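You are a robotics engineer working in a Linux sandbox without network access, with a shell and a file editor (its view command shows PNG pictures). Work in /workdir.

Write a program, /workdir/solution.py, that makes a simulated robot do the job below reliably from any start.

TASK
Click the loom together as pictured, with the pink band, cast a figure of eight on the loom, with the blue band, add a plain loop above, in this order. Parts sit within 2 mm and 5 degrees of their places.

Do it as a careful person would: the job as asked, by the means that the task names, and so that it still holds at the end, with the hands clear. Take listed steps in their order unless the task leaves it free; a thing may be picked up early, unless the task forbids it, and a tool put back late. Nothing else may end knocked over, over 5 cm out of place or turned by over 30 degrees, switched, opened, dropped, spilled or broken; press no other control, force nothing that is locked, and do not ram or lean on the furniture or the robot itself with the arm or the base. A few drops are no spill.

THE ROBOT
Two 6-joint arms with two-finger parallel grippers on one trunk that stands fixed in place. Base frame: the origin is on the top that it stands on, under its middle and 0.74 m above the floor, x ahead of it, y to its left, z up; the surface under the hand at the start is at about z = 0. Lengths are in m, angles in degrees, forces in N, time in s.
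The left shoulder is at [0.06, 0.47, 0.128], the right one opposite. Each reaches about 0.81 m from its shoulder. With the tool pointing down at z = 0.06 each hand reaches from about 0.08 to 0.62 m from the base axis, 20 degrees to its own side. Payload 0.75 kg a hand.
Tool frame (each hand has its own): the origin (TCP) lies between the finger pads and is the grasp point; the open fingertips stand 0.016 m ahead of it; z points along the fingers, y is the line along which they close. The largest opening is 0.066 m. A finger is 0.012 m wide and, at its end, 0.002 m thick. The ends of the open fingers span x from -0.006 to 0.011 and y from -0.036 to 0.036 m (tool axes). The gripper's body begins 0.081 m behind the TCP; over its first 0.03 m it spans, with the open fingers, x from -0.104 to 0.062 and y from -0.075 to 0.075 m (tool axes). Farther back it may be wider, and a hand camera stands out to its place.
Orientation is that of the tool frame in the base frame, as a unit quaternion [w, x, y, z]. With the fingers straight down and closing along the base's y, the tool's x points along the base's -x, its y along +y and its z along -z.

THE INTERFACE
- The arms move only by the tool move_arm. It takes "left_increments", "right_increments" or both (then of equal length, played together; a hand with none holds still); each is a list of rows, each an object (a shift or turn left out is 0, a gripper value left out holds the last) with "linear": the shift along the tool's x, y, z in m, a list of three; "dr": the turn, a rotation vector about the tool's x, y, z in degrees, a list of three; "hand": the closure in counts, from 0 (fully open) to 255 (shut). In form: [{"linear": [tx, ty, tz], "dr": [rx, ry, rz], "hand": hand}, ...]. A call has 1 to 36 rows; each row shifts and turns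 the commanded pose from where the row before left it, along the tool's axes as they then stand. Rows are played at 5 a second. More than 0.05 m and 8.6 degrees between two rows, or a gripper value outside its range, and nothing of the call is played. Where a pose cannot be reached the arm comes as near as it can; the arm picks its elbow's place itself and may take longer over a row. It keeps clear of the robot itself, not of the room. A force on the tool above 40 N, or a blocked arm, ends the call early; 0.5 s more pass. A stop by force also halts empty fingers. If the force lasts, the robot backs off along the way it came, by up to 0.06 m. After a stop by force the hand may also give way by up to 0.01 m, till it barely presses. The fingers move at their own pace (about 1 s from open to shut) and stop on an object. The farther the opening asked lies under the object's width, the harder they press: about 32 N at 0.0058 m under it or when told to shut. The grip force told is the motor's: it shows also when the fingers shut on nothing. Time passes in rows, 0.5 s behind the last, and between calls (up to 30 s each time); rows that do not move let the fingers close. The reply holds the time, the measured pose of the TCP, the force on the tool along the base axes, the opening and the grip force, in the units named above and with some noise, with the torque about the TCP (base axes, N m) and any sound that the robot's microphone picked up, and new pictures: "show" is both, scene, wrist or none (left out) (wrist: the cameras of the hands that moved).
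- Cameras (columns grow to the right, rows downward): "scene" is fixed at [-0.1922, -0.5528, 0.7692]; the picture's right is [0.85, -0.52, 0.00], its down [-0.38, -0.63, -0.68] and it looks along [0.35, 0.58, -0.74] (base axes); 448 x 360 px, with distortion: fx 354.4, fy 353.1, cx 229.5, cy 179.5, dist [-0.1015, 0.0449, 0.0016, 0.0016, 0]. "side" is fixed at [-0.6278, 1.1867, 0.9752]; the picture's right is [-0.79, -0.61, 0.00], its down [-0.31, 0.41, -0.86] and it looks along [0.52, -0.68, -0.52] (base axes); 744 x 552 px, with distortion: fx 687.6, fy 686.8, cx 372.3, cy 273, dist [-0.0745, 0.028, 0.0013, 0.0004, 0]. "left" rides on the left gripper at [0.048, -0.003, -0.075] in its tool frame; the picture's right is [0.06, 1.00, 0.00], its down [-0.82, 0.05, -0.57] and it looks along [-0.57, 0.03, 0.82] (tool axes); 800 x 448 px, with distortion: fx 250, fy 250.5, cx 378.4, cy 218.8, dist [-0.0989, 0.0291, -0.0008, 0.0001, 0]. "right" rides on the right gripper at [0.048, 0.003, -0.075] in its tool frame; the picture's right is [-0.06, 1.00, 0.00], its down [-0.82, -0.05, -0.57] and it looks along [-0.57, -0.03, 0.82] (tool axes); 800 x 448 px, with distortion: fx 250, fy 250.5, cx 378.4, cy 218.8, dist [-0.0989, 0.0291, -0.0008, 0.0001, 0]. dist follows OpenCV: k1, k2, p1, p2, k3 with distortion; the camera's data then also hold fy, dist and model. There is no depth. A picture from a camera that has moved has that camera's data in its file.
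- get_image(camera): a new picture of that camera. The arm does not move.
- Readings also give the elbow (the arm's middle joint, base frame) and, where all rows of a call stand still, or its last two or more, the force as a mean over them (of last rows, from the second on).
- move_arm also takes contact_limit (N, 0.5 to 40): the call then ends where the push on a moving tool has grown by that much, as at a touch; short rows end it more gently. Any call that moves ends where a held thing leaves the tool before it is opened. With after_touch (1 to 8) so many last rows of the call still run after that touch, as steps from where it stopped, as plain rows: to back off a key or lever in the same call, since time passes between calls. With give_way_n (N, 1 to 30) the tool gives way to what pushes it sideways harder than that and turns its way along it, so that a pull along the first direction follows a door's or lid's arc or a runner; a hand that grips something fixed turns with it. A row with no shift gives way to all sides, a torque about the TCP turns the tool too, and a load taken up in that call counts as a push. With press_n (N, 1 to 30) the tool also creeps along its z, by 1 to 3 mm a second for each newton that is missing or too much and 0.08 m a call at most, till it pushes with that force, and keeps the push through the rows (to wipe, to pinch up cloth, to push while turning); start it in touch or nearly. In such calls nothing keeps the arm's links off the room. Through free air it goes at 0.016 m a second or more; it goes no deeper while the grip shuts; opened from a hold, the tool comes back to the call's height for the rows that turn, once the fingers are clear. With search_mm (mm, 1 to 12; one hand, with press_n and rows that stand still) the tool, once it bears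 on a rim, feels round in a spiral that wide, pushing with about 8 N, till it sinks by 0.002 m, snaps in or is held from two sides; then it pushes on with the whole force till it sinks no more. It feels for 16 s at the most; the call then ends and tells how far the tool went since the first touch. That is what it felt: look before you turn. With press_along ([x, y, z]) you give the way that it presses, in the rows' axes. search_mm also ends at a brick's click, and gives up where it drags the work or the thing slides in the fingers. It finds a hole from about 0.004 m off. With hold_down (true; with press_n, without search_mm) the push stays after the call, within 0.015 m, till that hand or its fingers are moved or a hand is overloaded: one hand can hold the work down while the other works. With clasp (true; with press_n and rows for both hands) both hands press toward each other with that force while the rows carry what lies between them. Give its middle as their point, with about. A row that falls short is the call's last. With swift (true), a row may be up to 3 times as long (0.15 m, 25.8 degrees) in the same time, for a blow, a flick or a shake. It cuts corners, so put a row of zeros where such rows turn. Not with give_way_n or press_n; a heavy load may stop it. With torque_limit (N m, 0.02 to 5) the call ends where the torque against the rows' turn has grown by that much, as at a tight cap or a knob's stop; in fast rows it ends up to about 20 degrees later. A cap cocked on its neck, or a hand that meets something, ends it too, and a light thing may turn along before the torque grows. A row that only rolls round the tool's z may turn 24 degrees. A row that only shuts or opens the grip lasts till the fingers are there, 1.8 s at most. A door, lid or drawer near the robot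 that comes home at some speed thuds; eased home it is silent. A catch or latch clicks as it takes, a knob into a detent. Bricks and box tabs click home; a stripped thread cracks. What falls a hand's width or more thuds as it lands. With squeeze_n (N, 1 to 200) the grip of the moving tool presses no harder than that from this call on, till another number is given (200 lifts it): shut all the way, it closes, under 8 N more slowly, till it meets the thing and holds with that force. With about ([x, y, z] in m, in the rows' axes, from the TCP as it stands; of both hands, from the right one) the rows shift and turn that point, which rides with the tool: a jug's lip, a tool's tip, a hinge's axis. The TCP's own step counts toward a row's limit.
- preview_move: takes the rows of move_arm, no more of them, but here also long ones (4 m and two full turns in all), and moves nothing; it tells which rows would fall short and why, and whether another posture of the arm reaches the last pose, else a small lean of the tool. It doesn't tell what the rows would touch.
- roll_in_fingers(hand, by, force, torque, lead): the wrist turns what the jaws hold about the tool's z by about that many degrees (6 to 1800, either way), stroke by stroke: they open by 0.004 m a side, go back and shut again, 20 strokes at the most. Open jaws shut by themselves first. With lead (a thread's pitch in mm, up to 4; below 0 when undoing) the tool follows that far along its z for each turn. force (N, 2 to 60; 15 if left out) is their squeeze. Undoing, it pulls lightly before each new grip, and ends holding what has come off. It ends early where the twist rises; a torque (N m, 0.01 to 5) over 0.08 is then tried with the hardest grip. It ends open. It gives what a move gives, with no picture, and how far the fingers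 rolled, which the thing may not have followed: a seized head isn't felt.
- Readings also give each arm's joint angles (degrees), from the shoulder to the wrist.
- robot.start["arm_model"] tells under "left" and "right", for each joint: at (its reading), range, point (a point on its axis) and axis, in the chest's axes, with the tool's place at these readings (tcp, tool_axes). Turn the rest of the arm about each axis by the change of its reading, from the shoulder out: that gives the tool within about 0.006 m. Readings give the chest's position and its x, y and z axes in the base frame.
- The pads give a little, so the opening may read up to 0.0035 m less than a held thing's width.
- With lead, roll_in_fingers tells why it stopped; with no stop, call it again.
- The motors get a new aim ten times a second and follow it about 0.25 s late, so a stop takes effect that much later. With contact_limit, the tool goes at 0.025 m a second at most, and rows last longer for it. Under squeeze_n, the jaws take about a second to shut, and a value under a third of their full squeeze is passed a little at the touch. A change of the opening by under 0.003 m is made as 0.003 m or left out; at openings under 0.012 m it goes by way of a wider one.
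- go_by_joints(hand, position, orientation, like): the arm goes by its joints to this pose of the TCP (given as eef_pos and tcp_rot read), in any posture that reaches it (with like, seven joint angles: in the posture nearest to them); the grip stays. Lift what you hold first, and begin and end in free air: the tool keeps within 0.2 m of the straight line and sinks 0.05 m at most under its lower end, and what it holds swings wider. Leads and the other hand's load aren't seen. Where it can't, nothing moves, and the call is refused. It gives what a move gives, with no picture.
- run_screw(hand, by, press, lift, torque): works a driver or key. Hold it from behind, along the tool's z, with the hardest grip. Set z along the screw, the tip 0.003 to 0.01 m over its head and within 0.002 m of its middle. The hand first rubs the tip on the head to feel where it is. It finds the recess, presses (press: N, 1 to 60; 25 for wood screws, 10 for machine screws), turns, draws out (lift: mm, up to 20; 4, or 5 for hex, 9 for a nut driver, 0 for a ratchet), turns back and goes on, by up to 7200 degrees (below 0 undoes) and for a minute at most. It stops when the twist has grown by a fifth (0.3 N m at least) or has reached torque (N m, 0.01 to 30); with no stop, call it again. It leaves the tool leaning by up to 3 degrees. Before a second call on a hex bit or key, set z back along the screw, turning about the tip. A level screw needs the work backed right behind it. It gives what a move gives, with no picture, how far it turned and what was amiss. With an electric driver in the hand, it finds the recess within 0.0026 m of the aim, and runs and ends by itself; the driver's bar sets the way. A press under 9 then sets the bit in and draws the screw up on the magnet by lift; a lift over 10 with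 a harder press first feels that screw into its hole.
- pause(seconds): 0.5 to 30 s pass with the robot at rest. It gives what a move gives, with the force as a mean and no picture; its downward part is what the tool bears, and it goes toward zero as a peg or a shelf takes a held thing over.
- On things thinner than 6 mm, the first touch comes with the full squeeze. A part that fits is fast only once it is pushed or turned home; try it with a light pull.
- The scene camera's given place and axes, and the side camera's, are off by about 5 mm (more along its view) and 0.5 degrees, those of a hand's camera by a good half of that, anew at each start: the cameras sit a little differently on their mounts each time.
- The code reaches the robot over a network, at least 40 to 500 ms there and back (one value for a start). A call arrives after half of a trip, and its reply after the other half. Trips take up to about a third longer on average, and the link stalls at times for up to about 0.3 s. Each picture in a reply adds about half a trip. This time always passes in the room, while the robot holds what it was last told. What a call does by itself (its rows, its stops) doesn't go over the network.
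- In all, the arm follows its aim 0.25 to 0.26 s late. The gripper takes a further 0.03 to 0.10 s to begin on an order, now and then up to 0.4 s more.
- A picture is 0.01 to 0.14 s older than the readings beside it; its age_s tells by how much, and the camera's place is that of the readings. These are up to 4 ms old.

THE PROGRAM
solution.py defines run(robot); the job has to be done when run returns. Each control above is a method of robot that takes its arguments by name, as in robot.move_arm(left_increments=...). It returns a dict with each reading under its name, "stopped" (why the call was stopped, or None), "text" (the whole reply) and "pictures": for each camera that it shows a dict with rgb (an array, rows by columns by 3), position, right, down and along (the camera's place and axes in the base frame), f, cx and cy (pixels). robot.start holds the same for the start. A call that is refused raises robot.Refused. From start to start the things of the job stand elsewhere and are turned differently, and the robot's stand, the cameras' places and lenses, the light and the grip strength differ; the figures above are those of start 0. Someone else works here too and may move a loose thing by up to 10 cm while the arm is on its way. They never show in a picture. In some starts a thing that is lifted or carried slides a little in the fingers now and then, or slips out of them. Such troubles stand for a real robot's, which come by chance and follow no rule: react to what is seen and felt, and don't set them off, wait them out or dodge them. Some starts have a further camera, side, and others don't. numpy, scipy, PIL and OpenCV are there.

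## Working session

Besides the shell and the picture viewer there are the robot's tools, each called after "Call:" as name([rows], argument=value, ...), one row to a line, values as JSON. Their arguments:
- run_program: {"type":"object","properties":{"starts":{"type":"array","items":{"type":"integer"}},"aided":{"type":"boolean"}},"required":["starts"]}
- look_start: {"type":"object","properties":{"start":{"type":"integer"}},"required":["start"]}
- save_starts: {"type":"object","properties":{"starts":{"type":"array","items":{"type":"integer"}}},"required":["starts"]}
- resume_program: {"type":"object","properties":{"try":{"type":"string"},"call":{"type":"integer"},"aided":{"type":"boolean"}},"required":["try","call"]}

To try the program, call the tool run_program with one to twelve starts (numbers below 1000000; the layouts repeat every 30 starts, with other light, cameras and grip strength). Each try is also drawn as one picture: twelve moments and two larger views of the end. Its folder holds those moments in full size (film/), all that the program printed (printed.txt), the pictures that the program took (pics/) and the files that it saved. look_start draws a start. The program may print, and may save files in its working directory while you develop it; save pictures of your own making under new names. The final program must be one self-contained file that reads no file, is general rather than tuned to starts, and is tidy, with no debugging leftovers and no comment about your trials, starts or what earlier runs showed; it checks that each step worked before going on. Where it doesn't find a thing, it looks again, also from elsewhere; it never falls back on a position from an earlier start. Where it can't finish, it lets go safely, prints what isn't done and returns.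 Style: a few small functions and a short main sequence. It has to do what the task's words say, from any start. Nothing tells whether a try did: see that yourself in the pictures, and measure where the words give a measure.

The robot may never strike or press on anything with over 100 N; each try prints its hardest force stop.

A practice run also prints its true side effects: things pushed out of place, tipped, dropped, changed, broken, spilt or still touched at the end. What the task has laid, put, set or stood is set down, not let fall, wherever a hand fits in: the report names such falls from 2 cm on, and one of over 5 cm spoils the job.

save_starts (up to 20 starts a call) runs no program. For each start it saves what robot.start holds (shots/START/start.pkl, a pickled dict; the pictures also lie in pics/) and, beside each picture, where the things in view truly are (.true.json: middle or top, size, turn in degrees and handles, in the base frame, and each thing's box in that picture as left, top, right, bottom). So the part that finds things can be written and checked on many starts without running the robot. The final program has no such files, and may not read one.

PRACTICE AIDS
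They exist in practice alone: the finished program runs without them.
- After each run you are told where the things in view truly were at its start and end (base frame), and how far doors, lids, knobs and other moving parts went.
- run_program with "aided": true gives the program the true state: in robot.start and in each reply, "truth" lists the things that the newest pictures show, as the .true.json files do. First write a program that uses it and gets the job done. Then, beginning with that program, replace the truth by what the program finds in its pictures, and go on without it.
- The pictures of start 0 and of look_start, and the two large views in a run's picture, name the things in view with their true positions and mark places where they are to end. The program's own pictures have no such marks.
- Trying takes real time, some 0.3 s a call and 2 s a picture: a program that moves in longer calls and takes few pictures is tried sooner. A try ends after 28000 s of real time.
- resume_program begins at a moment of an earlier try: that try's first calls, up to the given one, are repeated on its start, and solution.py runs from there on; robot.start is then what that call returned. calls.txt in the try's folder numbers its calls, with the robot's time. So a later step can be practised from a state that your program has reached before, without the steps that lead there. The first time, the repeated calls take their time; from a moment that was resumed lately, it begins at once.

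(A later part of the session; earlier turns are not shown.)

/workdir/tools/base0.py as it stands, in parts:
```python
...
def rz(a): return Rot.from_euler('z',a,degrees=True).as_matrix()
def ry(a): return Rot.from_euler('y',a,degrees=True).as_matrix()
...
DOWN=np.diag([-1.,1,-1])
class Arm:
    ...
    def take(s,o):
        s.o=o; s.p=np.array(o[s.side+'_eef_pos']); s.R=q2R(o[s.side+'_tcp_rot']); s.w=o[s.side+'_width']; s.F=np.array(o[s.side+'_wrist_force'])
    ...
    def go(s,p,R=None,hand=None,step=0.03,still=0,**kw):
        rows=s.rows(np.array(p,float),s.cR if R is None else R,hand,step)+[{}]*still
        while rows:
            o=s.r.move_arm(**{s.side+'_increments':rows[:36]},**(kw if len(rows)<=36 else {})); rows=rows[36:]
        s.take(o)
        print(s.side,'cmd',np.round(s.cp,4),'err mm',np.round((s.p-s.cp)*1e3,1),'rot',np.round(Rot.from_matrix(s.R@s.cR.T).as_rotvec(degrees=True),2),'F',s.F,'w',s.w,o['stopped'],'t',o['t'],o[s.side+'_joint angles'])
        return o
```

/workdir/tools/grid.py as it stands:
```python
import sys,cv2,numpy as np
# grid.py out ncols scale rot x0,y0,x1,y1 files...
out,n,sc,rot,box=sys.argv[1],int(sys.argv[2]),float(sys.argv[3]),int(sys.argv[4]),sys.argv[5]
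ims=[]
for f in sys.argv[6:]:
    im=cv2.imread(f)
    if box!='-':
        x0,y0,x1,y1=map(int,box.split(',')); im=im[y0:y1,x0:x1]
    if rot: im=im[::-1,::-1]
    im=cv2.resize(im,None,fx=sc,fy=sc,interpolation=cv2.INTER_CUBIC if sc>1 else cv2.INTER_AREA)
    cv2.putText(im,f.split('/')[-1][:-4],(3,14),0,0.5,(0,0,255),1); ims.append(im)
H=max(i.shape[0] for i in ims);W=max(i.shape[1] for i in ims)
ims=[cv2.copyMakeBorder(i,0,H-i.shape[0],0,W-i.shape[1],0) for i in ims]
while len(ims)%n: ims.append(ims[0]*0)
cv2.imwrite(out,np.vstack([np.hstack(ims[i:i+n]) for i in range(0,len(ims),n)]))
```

View /workdir/v/a.png

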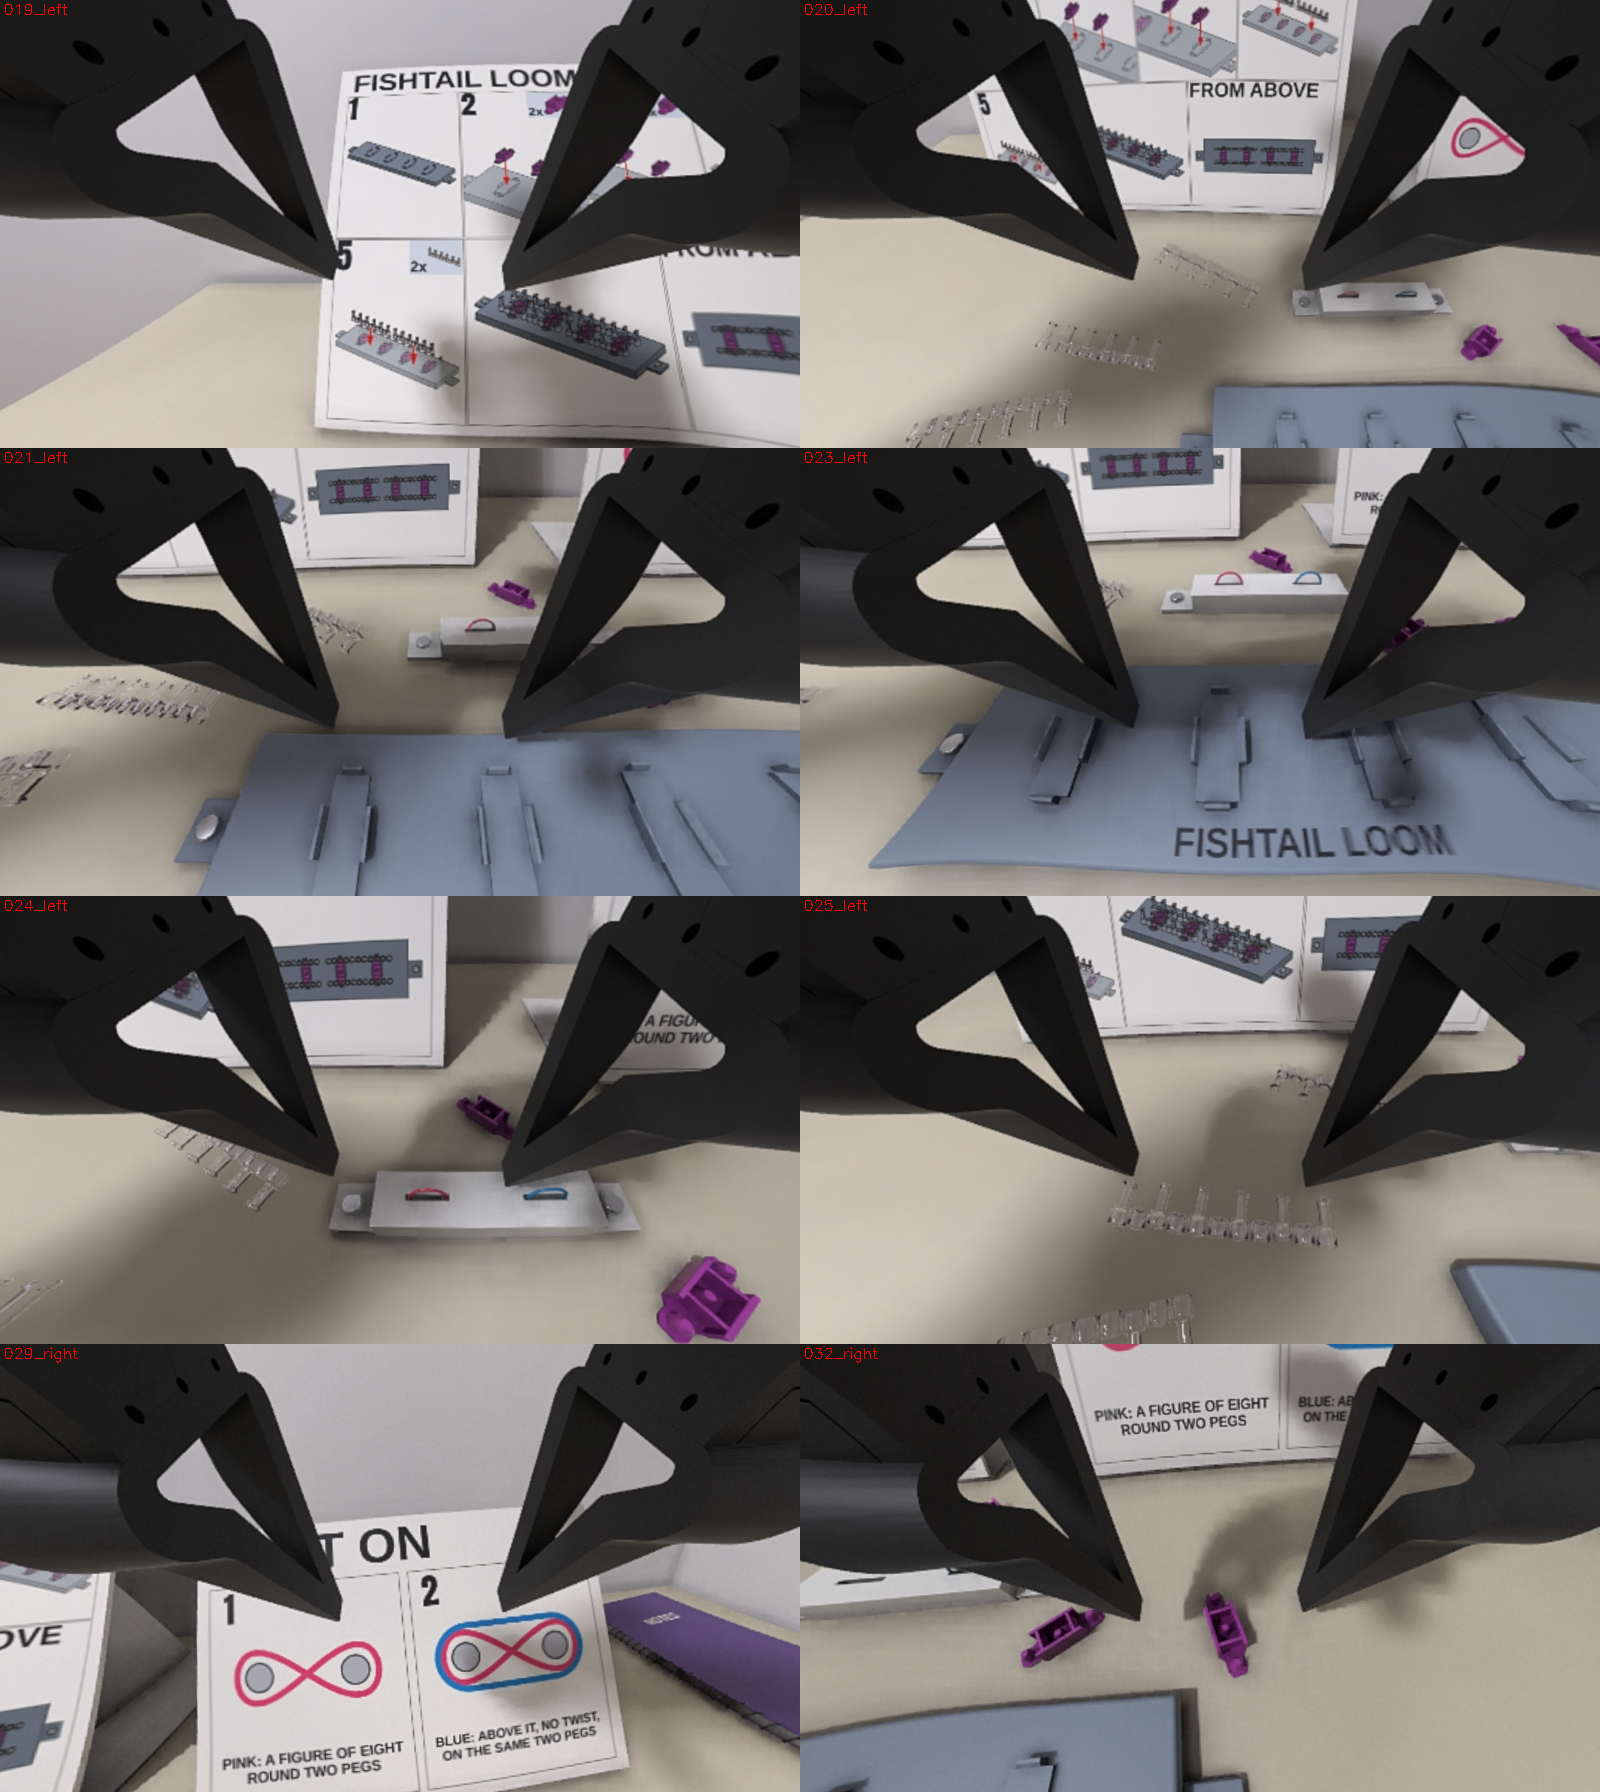

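```bash
cd /workdir; P=runs/004_start0/pics; python3 tools/grid.py v/a.png 1 4 1 200,60,580,210 $P/027_left.png $P/025_left.png $P/024_left.png;  python3 tools/grid.py v/b.png 1 5 1 320,90,600,220 $P/032_right.png;python3 tools/grid.py v/c.png 1 3 1 240,50,740,250 $P/023_left.png $P/016_left.png
```

```text
(no output)
```

View /workdir/v/a.png

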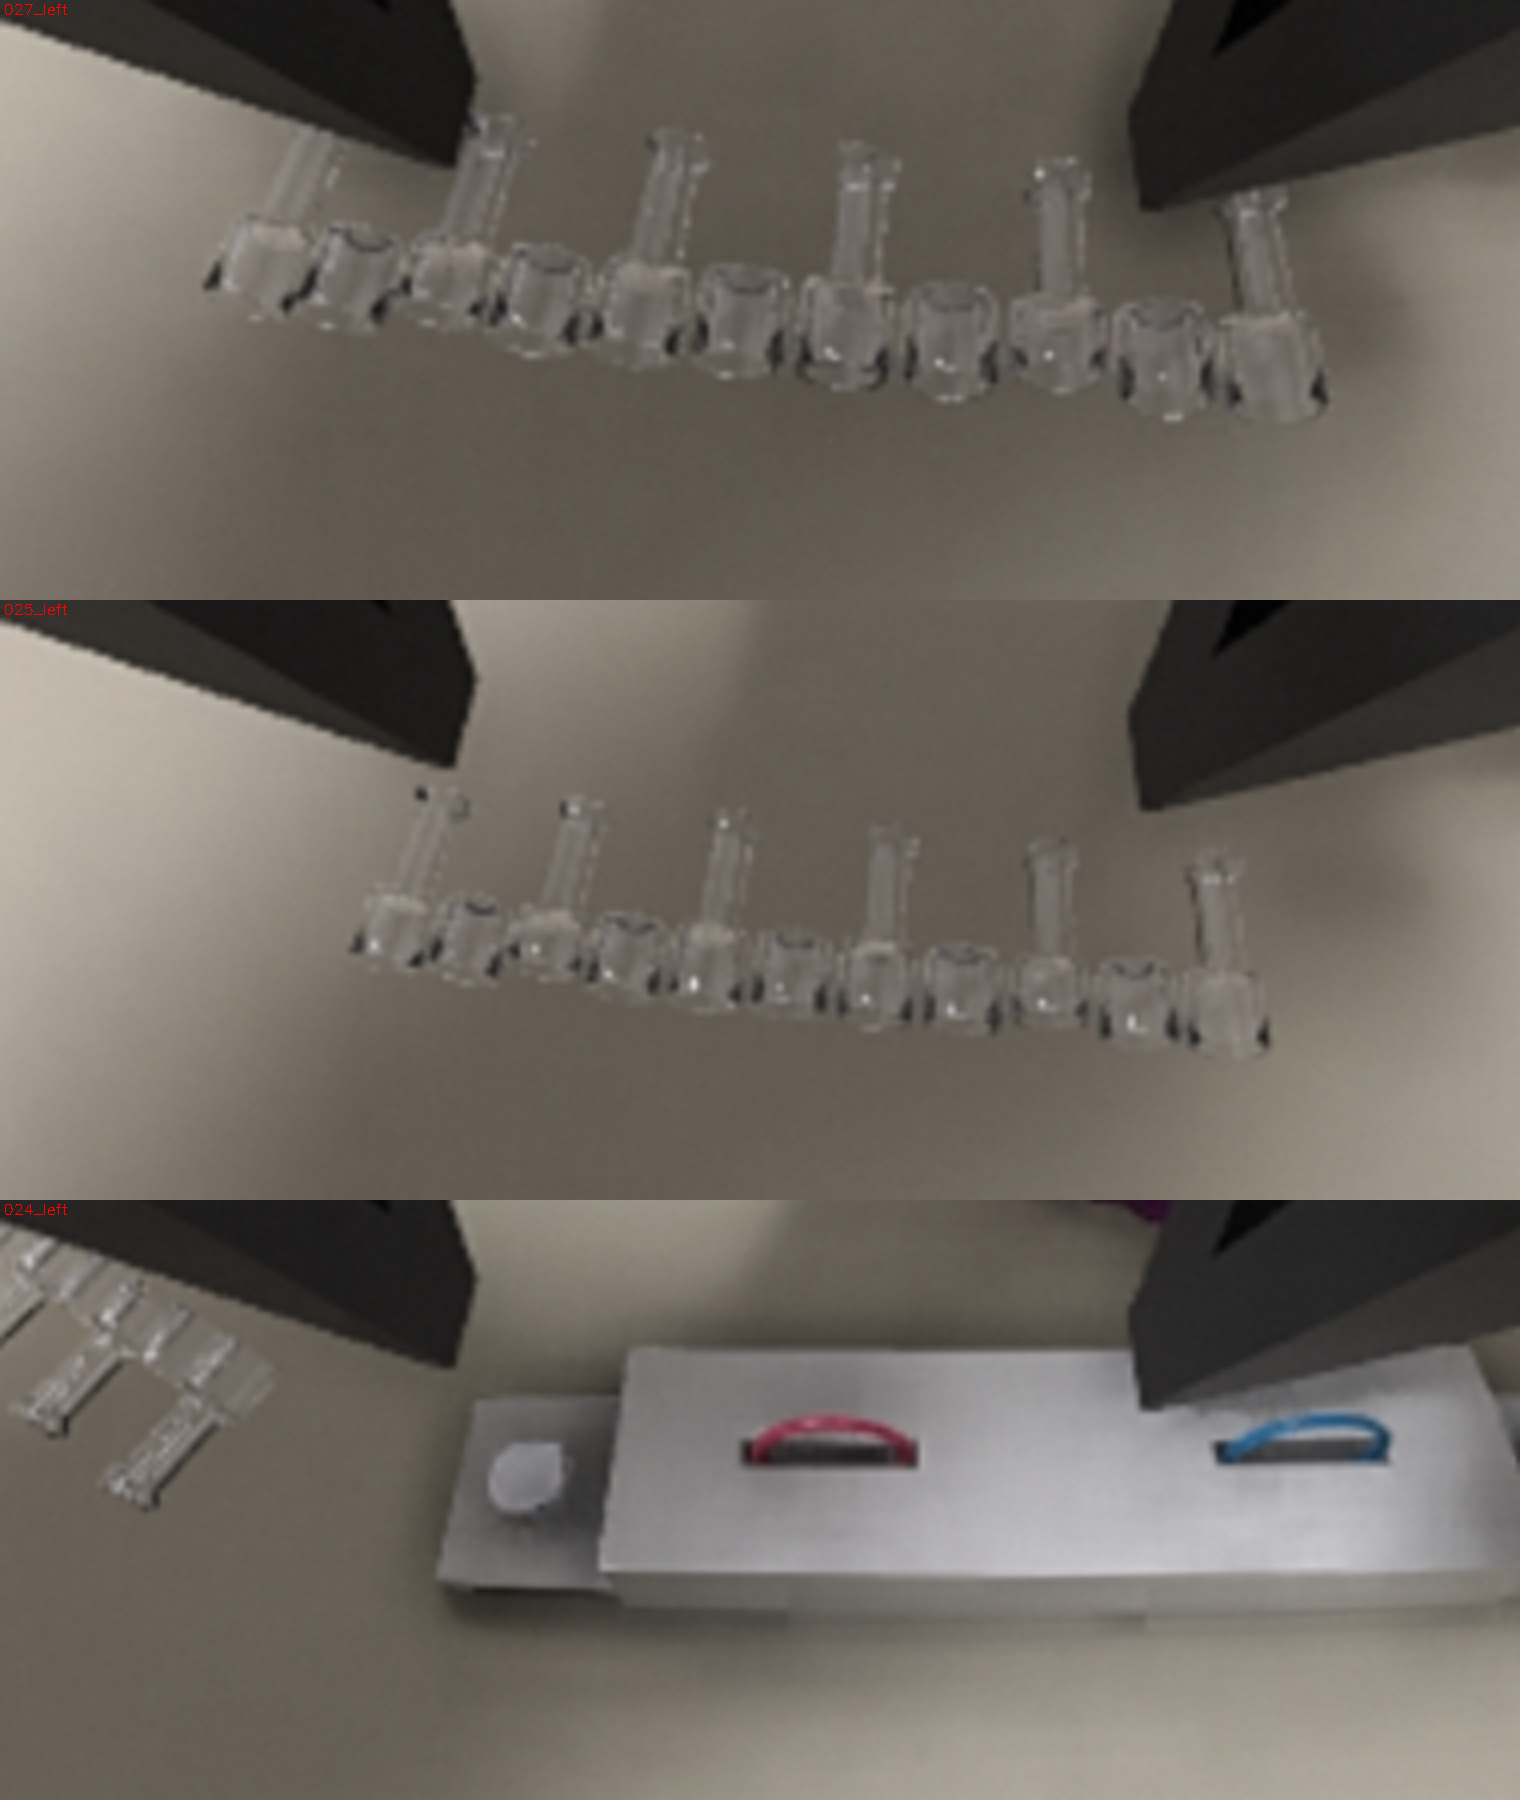

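View /workdir/v/b.png

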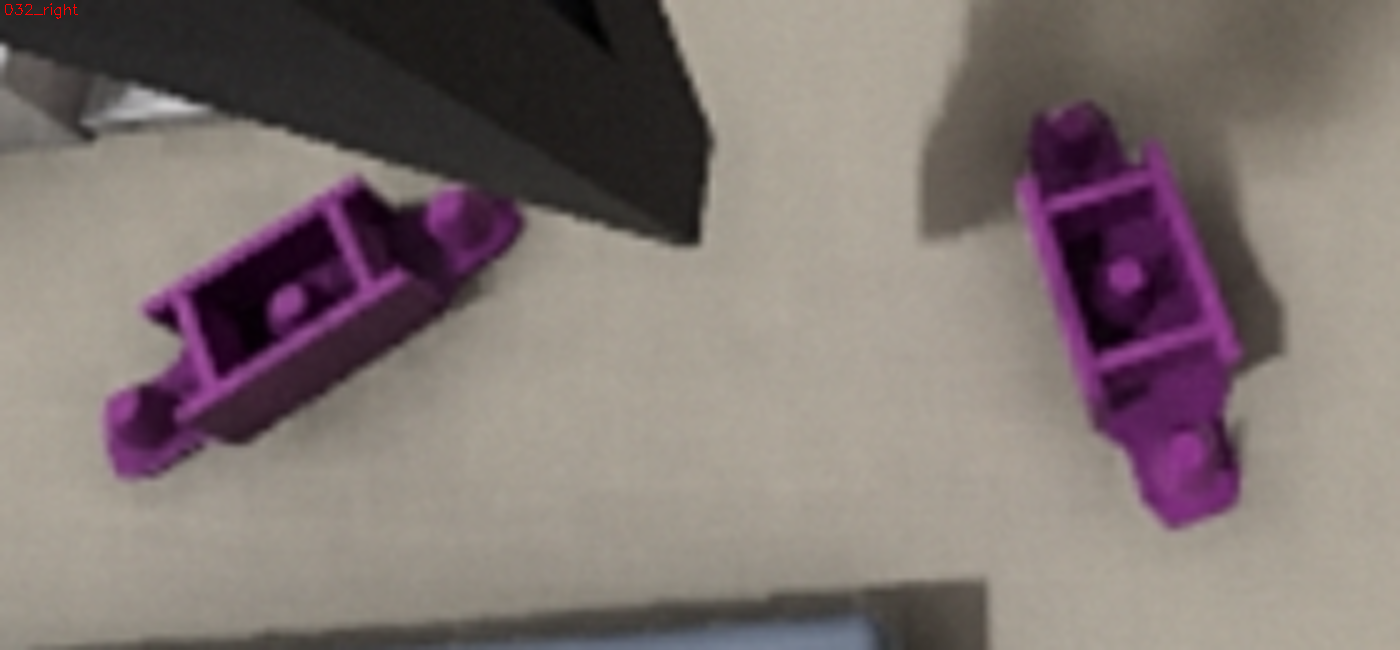

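View /workdir/v/c.png

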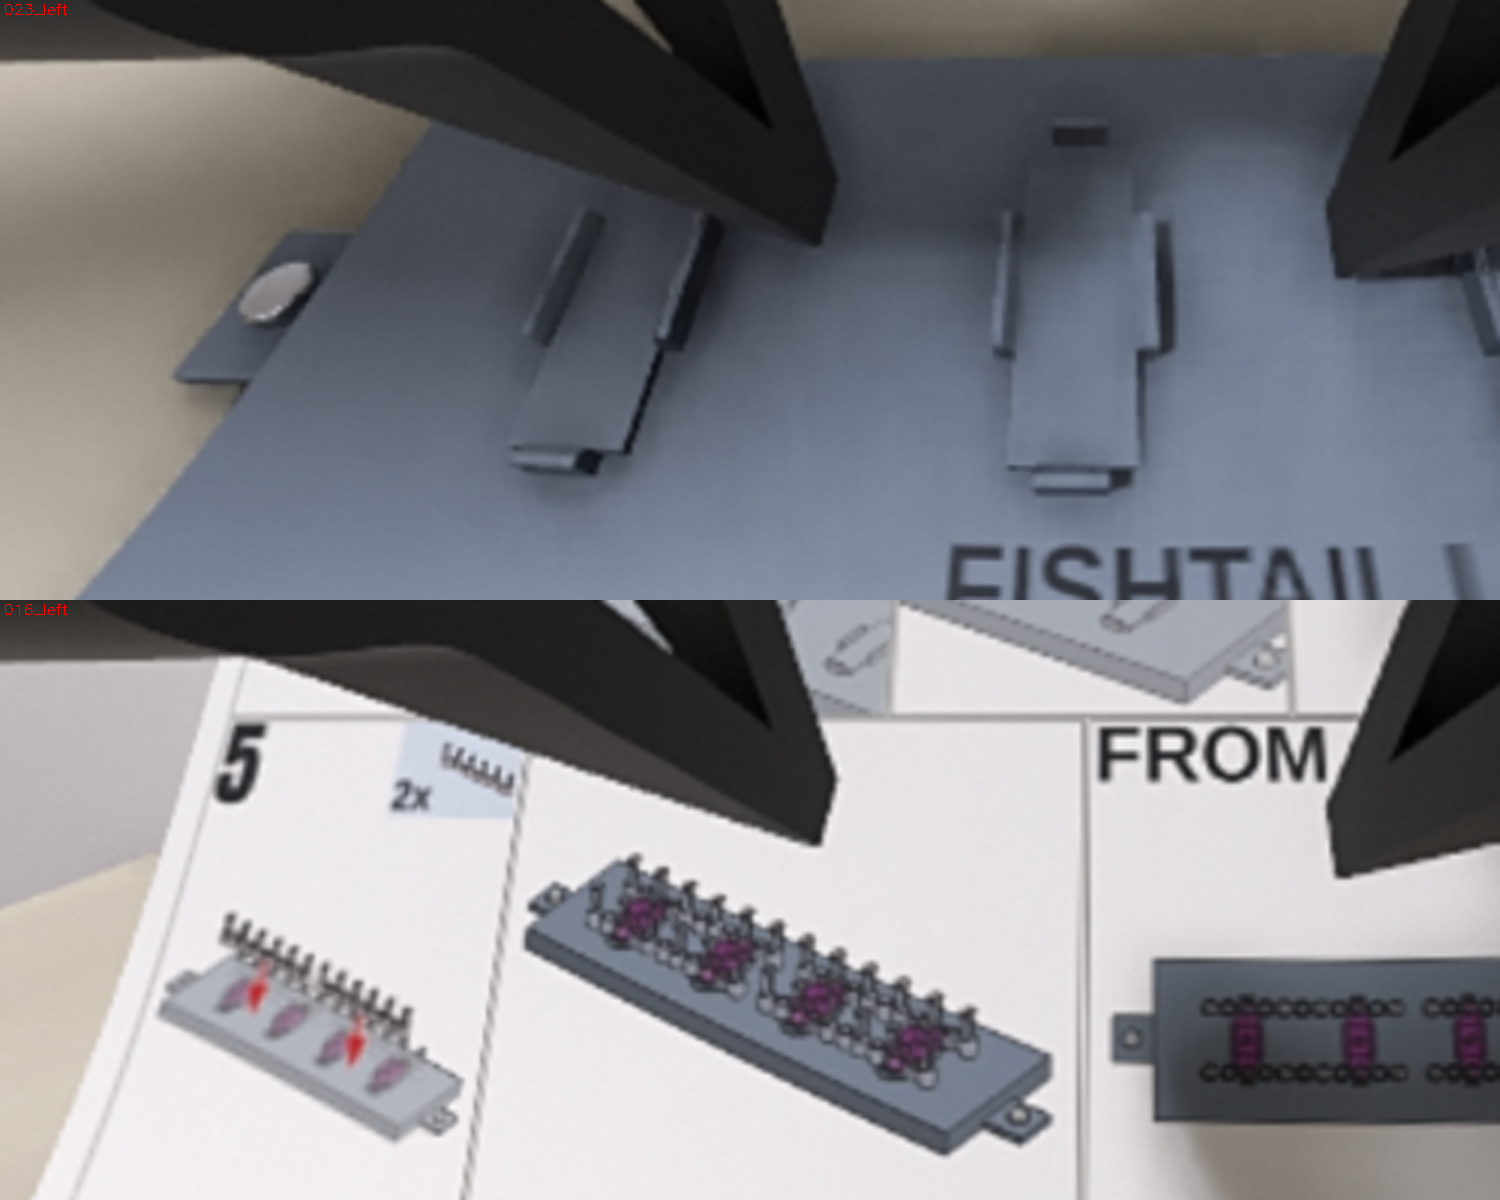

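```bash
cd /workdir; cat tools/base0.py > solution.py; cat >> solution.py <<'E'
def R2q(R):
    q=Rot.from_matrix(R).as_quat(); return [float(q[3]),float(q[0]),float(q[1]),float(q[2])]
def run(robot):
    L=Arm(robot,'left'); R=Arm(robot,'right')
    log=[]
    def rec(A,tag,o=None):
        o=A.o
        log.append(dict(tag=tag,side=A.side,cp=A.cp.copy(),cR=A.cR.copy(),o=o))
    print(robot.preview_move(left_increments=[{'linear':[0,0,0.01]}]))
    print(robot.preview_move(left_increments=[{'linear':[-0.5,0,0.01]}]))
    for A,p in ((R,[0.25,-0.35,0.2]),(L,[0.25,0.2,0.2])):
        o=robot.go_by_joints(hand=A.side,position=p,orientation=R2q(DOWN)); print(o['text'][:600]); A.take(o); A.cp=np.array(p); A.cR=DOWN.copy(); rec(A,'gbj')
    # leaflet close
    L.go([0.39,0.06,0.11],ry(-15)@DOWN,show='wrist',still=2); rec(L,'leaf')
    L.go([0.41,0.07,0.10],ry(-15)@DOWN,show='wrist',still=2); rec(L,'leaf')
    L.go([0.41,0.21,0.10],ry(-15)@DOWN,show='wrist',still=2); rec(L,'leaf')
    L.go([0.42,0.34,0.10],ry(-15)@DOWN,show='wrist',still=2); rec(L,'leaf')
    L.go([0.42,0.34,0.20],ry(-15)@DOWN)
    L.go([0.49,0.04,0.20],ry(-15)@DOWN,show='wrist',still=2); rec(L,'leaf')
    L.go([0.25,0.15,0.20],DOWN)
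    rng=np.random.default_rng(0)
    for A,sg in ((L,1),(R,-1)):
        for i in range(14):
            yaw=[0,0,0,0,180,180,90,90,-90,45,-45,0,135,0][i]*sg
            tilt=[0,20,0,0,0,20,0,20,0,0,10,35,0,-15][i]
            h=[0.1,0.1,0.05,0.045,0.05,0.1,0.05,0.12,0.06,0.07,0.07,0.1,0.07,0.06][i]
            p=np.array([0.2,-0.03+sg*[0.09,0.05,0.09,0.03,0.03,0.08,0.03,0.05,0.08,0.03,0.06,0.03,0.03,0.03][i],h])
            if yaw%360==180: p[0]=0.17
            if abs(yaw)==180: yaw=-179*sg
            if abs(yaw)==135: yaw=-135*sg
            if i in(6,7): yaw=-90*sg
            if i==8: yaw=60*sg
            Rt=rz(yaw)@ry(tilt)@DOWN
            A.go(p,Rt,show='wrist',still=2,hand=255 if i in(3,4) else 0); rec(A,'board')
        A.go([0.22,0.05*sg,0.1],DOWN)
        p0=A.cp.copy()
        for ax in range(3):
            for d in [1]*6+[-1]*12+[1]*6:
                v=np.zeros(3); v[ax]=d*(0.002 if ax<2 else 0.003)
                A.go(A.cp+v); rec(A,'sweep%d'%ax)
        A.go([0.25,0.35*sg,0.2],DOWN)
    pickle.dump(log,open('log.pkl','wb'))
E
```

```text
(no output)
```

Call:
run_program(starts=[0])

```text
start 0: the program ran to its end; ended at 218 s after 187 calls; force stops 0; side effects: none; picture: runs/005_start0/film.png
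truly, at the start (base frame, m): cross piece middle [0.259, -0.112, 0.005], turned -147.0 degrees; cross piece middle [0.063, -0.325, 0.005], turned 63.0 degrees; cross piece middle [0.353, -0.039, 0.005], turned -43.0 degrees; cross piece middle [0.254, -0.192, 0.005], turned 102.0 degrees; peg bar middle [0.09, 0.2, 0.004], turned 172.0 degrees; peg bar middle [0.325, 0.124, 0.004], turned -117.0 degrees; peg bar middle [0.196, 0.273, 0.004], turned -77.0 degrees; peg bar middle [0.254, 0.211, 0.004], turned 84.0 degrees; loom board middle [0.185, -0.03, 0.009], turned -90.0 degrees; cast-on chart middle [0.449, -0.25, 0.089], turned -90.0 degrees; leaflet middle [0.505, 0.191, 0.133], turned -93.0 degrees
truly, at the end (base frame, m): cross piece middle [0.259, -0.112, 0.005], turned -147.0 degrees; cross piece middle [0.063, -0.325, 0.005], turned 63.0 degrees; cross piece middle [0.353, -0.039, 0.005], turned -43.0 degrees; cross piece middle [0.254, -0.192, 0.005], turned 102.0 degrees; peg bar middle [0.09, 0.2, 0.004], turned 172.0 degrees; peg bar middle [0.325, 0.124, 0.004], turned -117.0 degrees; peg bar middle [0.196, 0.273, 0.004], turned -77.0 degrees; peg bar middle [0.254, 0.211, 0.004], turned 84.0 degrees; loom board middle [0.185, -0.03, 0.009], turned -90.0 degrees; cast-on chart middle [0.449, -0.25, 0.089], turned -90.0 degrees; leaflet middle [0.505, 0.191, 0.133], turned -93.0 degrees; notebook middle [0.485, -0.59, 0.007], turned -82.0 degrees
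 2.7 1.7] w 0.0655 None t 204.1 [69.1, 21.2, 0.0, 85.3, 0.0, 74.2, 69.1]
right cmd [ 0.22  -0.05   0.103] err mm [-0.  -0.4 -3.8] rot [-0.46  0.11  0.  ] F [0.6 1.5 1.6] w 0.0655 None t 204.8 [69.1, 21.2, 0.0, 85.8, 0.0, 73.6, 69.1]
right cmd [ 0.22 -0.05  0.1 ] err mm [ 0.3  0.5 -1.2] rot [-0.23  0.11  0.  ] F [1.3 0.8 1.6] w 0.0655 None t 205.6 [69.1, 21.2, 0.0, 85.8, 0.0, 73.3, 69.1]
right cmd [ 0.22  -0.05   0.097] err mm [ 0.2  0.5 -1. ] rot [-0.23 -0.    0.  ] F [0.2 0.5 1.7] w 0.0655 None t 206.3 [69.1, 21.3, 0.0, 86.2, 0.0, 72.7, 69.1]
right cmd [ 0.22  -0.05   0.094] err mm [-0.1 -0.3 -1.7] rot [-0.34  0.11  0.  ] F [0.7 0.6 2.9] w 0.0655 None t 207.1 [69.1, 21.4, 0.0, 86.8, 0.0, 72.1, 69.1]
right cmd [ 0.22  -0.05   0.091] err mm [-0.3 -0.5 -1.2] rot [-0.34  0.11  0.  ] F [0.3 1.7 2.3] w 0.0655 None t 207.9 [69.1, 21.5, 0.0, 87.1, 0.0, 71.7, 69.1]
right cmd [ 0.22  -0.05   0.088] err mm [-0.3 -0.7 -1.5] rot [-0.23 -0.    0.  ] F [0.9 0.7 2.1] w 0.0655 None t 208.7 [69.2, 21.7, 0.0, 87.5, 0.0, 71.0, 69.1]
right cmd [ 0.22  -0.05   0.085] err mm [-0.3 -0.5 -1.9] rot [-0.23 -0.    0.  ] F [-0.3  1.7  2. ] w 0.0655 None t 209.4 [69.2, 21.9, 0.0, 87.8, 0.0, 70.5, 69.1]
right cmd [ 0.22  -0.05   0.082] err mm [-0.   0.  -1.6] rot [-0.34  0.11  0.  ] F [0.  1.3 1.5] w 0.0655 None t 210.2 [69.2, 22.2, 0.0, 87.9, 0.0, 70.2, 69.1]
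right cmd [ 0.22  -0.05   0.085] err mm [-0.2 -0.5 -5.6] rot [-0.34  0.11  0.  ] F [-1.   0.9  0. ] w 0.0655 None t 211.0 [69.2, 22.2, 0.0, 88.1, 0.0, 70.1, 69.1]
right cmd [ 0.22  -0.05   0.088] err mm [-1.  -2.6 -8.5] rot [-0.92  0.34  0.  ] F [-0.6 -1.9 -0.1] w 0.0655 None t 211.8 [69.2, 22.2, 0.0, 88.1, 0.0, 70.7, 69.1]
right cmd [ 0.22  -0.05   0.091] err mm [ -1.5  -4.  -11.4] rot [-1.26  0.46  0.  ] F [-0.6 -4.3 -1.9] w 0.0655 None t 212.5 [69.1, 22.2, 0.0, 88.0, 0.0, 71.2, 69.1]
right cmd [ 0.22  -0.05   0.094] err mm [ -1.9  -4.9 -14. ] rot [-1.6   0.57  0.  ] F [-2.1 -3.4 -0.9] w 0.0655 None t 213.3 [69.1, 22.2, 0.0, 87.9, 0.0, 71.6, 69.1]
right cmd [ 0.22  -0.05   0.097] err mm [ -1.9  -5.1 -14.8] rot [-1.83  0.69  0.  ] F [-1.9 -2.8 -2.3] w 0.0655 None t 214.1 [69.1, 22.2, 0.0, 87.6, 0.0, 72.1, 69.1]
right cmd [ 0.22 -0.05  0.1 ] err mm [ -1.9  -5.3 -16.6] rot [-1.95  0.69  0.  ] F [-0.4 -2.7 -1.6] w 0.0655 None t 214.8 [69.1, 22.2, 0.0, 87.3, 0.0, 72.6, 69.1]
right cmd [ 0.25 -0.35  0.2 ] err mm [ 0.6  2.4 -6.2] rot [-0.57  0.57  0.  ] F [1.8 2.2 1.3] w 0.0655 None t 217.6 [32.8, -24.2, 0.0, 120.5, -0.1, 84.6, 32.8]
```

```bash
cd /workdir; ls runs; D=$(ls -d runs/*|tail -1); head -c 3500 $D/printed.txt; ls $D $D/pics | grep -v json | tr '\n' ' '
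```

```text
002_start1
004_start0
005_start0
{'stopped': None, 'text': 'every row is in reach', 'every row is in reach': '', 'pictures': {}}
{'stopped': None, 'text': 'left hand would fall short: row 1 (row 1: joint 5 at its end (1 is at the shoulder); short by 0.322 m and 0.0 degrees; no clear posture reaches the last pose from here)', 'left hand would fall short': 'row 1 (row 1: joint 5 at its end (1 is at the shoulder); short by 0.322 m and 0.0 degrees; no clear posture reaches the last pose from here)', 'pictures': {}}
t: 2.2
left_eef_pos: [0.2892, 0.2047, 0.2907]
left_tcp_rot: [-0.004, 0.001, 1.0, 0.003]
left_wrist_force: [0.4, -0.6, -0.6]
left_wrist_torque: [0.02, 0.0, 0.0]
left_width: 0.0659
left_finger_force: 0.0
left_joint angles: [49.1, -0.1, 0.0, 78.1, 0.1, 102.6, 49.0]
left_elbow: [0.0989, 0.4251, 0.428]
right_eef_pos: [0.2515, -0.3487, 0.1962]
right_tcp_rot: [-0.007, 0.001, 1.0, -0.005]
right_wrist_force: [2.2, 1.5, 1.3]
right_wrist_torque: [0.01, 0.1, 0.02]
right_width: 0.0659
right_finger_force: 0.0
right_joint angles: [32.4, -24.1, 0.0, 119.9, 0.0, 85.3, 32.5]
right_elbow: [0.003, -0.506, 0.4259]
t: 3.4
left_eef_pos: [0.2511, 0.1984, 0.191]
left_tcp_rot: [-0.009, 0.0, 1.0, 0.013]
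left_wrist_force: [3.0, -3.0, 0.4]
left_wrist_torque: [0.07, 0.09, 0.0]
left_width: 0.0659
left_finger_force: 0.0
left_joint angles: [54.9, -3.5, 0.0, 101.2, 0.0, 84.1, 54.8]
left_elbow: [0.0839, 0.436, 0.431]
right_eef_pos: [0.251, -0.3489, 0.1958]
right_tcp_rot: [-0.007, 0.001, 1.0, -0.005]
right_wrist_force: [2.2, 2.2, 1.7]
right_wrist_torque: [-0.02, 0.08, -0.02]
right_width: 0.0659
right_finger_force: 0.0
right_joint angles: [32.4, -24.2, 0.0, 120.1, 0.0, 85.2, 32.5]
right_elbow: [0.002, -0.507, 0.4259]
c
left cmd [0.39 0.06 0.11] err mm [-3.3  3.6 -7.9] rot [ 0.94  1.11 -0.11] F [-2.6  4.3 -0.7] w 0.0659 None t 6.0 [55.7, 30.1, 0.0, 71.7, -12.6, 71.5, 58.8]
left cmd [0.41 0.07 0.1 ] err mm [-3.8  2.7 -7.3] rot [ 1.05  0.99 -0.09] F [-2.4  3.7 -0.4] w 0.0659 None t 7.2 [53.4, 31.4, 0.0, 71.5, -12.6, 70.0, 56.7]
left cmd [0.41 0.21 0.1 ] err mm [ -2.7  -0.1 -16.9] rot [ 1.51  1.9  -0.03] F [ 3.4 -4.4 -0.5] w 0.0659 None t 9.2 [41.3, 14.0, 0.0, 101.1, -11.7, 56.6, 46.7]
left cmd [0.42 0.34 0.1 ] err mm [ -1.7  -0.5 -12.6] rot [ 0.94  2.14 -0.11] F [ 4.2 -2.2 -0.2] w 0.0659 None t 11.3 [23.0, 3.3, 0.0, 115.0, -7.4, 50.4, 27.0]
left cmd [0.42 0.34 0.2 ] err mm [ -0.4   0.5 -16.8] rot [ 0.94  2.37 -0.11] F [-0.2 -0.2 -2.5] w 0.0659 None t 12.7 [22.8, -2.3, 0.0, 102.4, -6.1, 68.8, 24.2]
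left cmd [0.49 0.04 0.2 ] err mm [ -8.2  31.2 -11.4] rot [0.92 1.45 0.01] F [-1.1  2.5  0. ] w 0.0659 None t 15.3 [47.0, 52.6, 0.0, 13.8, -10.8, 104.6, 43.3]
left cmd [0.25 0.15 0.2 ] err mm [ -5.6  28.7 -11.3] rot [1.72 0.69 0.23] F [ 1.6 -3.5  0.6] w 0.0659 None t 17.9 [57.9, -1.0, 0.0, 98.9, -0.3, 84.1, 58.0]
left cmd [0.2  0.06 0.1 ] err mm [-9.6 34.9 -4.4] rot [1.15 0.34 0.11] F [-1.3  3.9 -0.5] w 0.0659 None t 19.9 [70.9, 12.6, 0.0, 99.5, -0.1, 69.2, 71.0]
left cmd [0.2  0.02 0.1 ] err mm [-10.3  32.5  -6. ] rot [0.72 0.04 0.11] F [-2.4  5.  -1.5] w 0.0659 None t 21.5 [64.7, 24.6, 0.0, 83.7, 18.0, 81.6, 60.6]
left cmd [0.2  0.06 0.05] err mm [ -9.3  32.7 -15.3] rot [1.95 1.26 0.23] F [ 1.3 -4.6 -0.9] w 0.0659 None t 23.1 [70.7, 18.7, 0.0, 103.3, 0.6, 60.3, 70.5]
left cmd [ 0.2   -0.     0.045] err mm [-7.6 34.1 -6.4] rot [ 0.69  0.34 -0.11] F [-1.   4.6  0.1] w 0.0 None t 24.7 [73.1, 26.7, 0.0, 89.1, 0.1, 64.9, 72.9]
left cmd [ 0.17 -0.    0.05] err mm [ -8.7  33.4 -16.4] rot [2.06 0.59 0.49] F [ 1.1 -runs/005_start0: calls.txt film film.png log.pkl pics printed.txt solution.py  runs/005_start0/pics: 000_left.png 000_right.png 000_scene.png 000_side.png 005_left.png 007_left.png 008_left.png 009_left.png 012_left.png 015_left.png 016_left.png 017_left.png 019_left.png 020_left.png 022_left.png 023_left.png 025_left.png 026_left.png 028_left.png 029_left.png 030_left.png 032_left.png 033_left.png 119_right.png 121_right.png 122_right.png 123_right.png 124_right.png 126_right.png 127_right.png 128_right.png 129_right.png 131_right.png 132_right.png 133_right.png 134_right.png 136_right.png 
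```

```bash
cd /workdir; P=runs/005_start0/pics; python3 tools/grid.py v/a.png 2 1 1 - $P/0{07,08,09,12}_left.png
```

```text
(no output)
```

View /workdir/v/a.png

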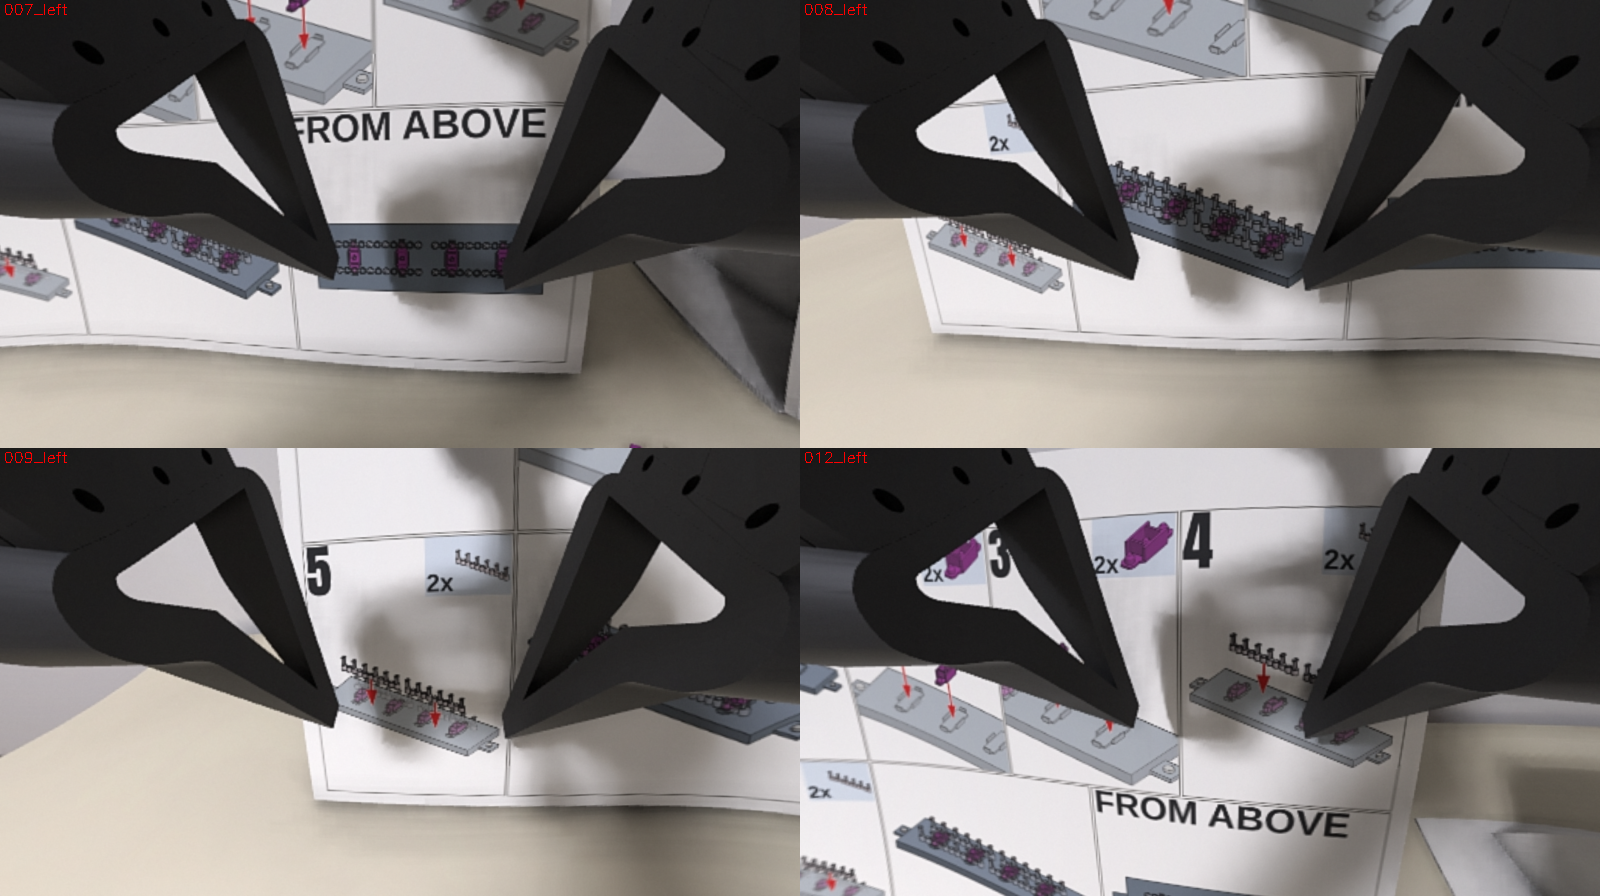

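```bash
cd /workdir; P=runs/005_start0/pics; python3 - <<'E'
import cv2,numpy as np
P='runs/005_start0/pics/'
def c(n,x0,y0,w=200,h=90):
    im=cv2.imread(P+n+'_left.png')[::-1,::-1]
    return cv2.resize(im[y0:y0+h,x0:x0+w],None,fx=4,fy=4,interpolation=cv2.INTER_LANCZOS4)
cv2.imwrite('v/a.png',np.vstack([np.hstack([c('007',320,215),c('008',310,155)]),np.hstack([c('009',320,200),c('012',390,180)]),np.hstack([c('009',340,80),c('012',200,60)])]))
E
```

```text
(no output)
```

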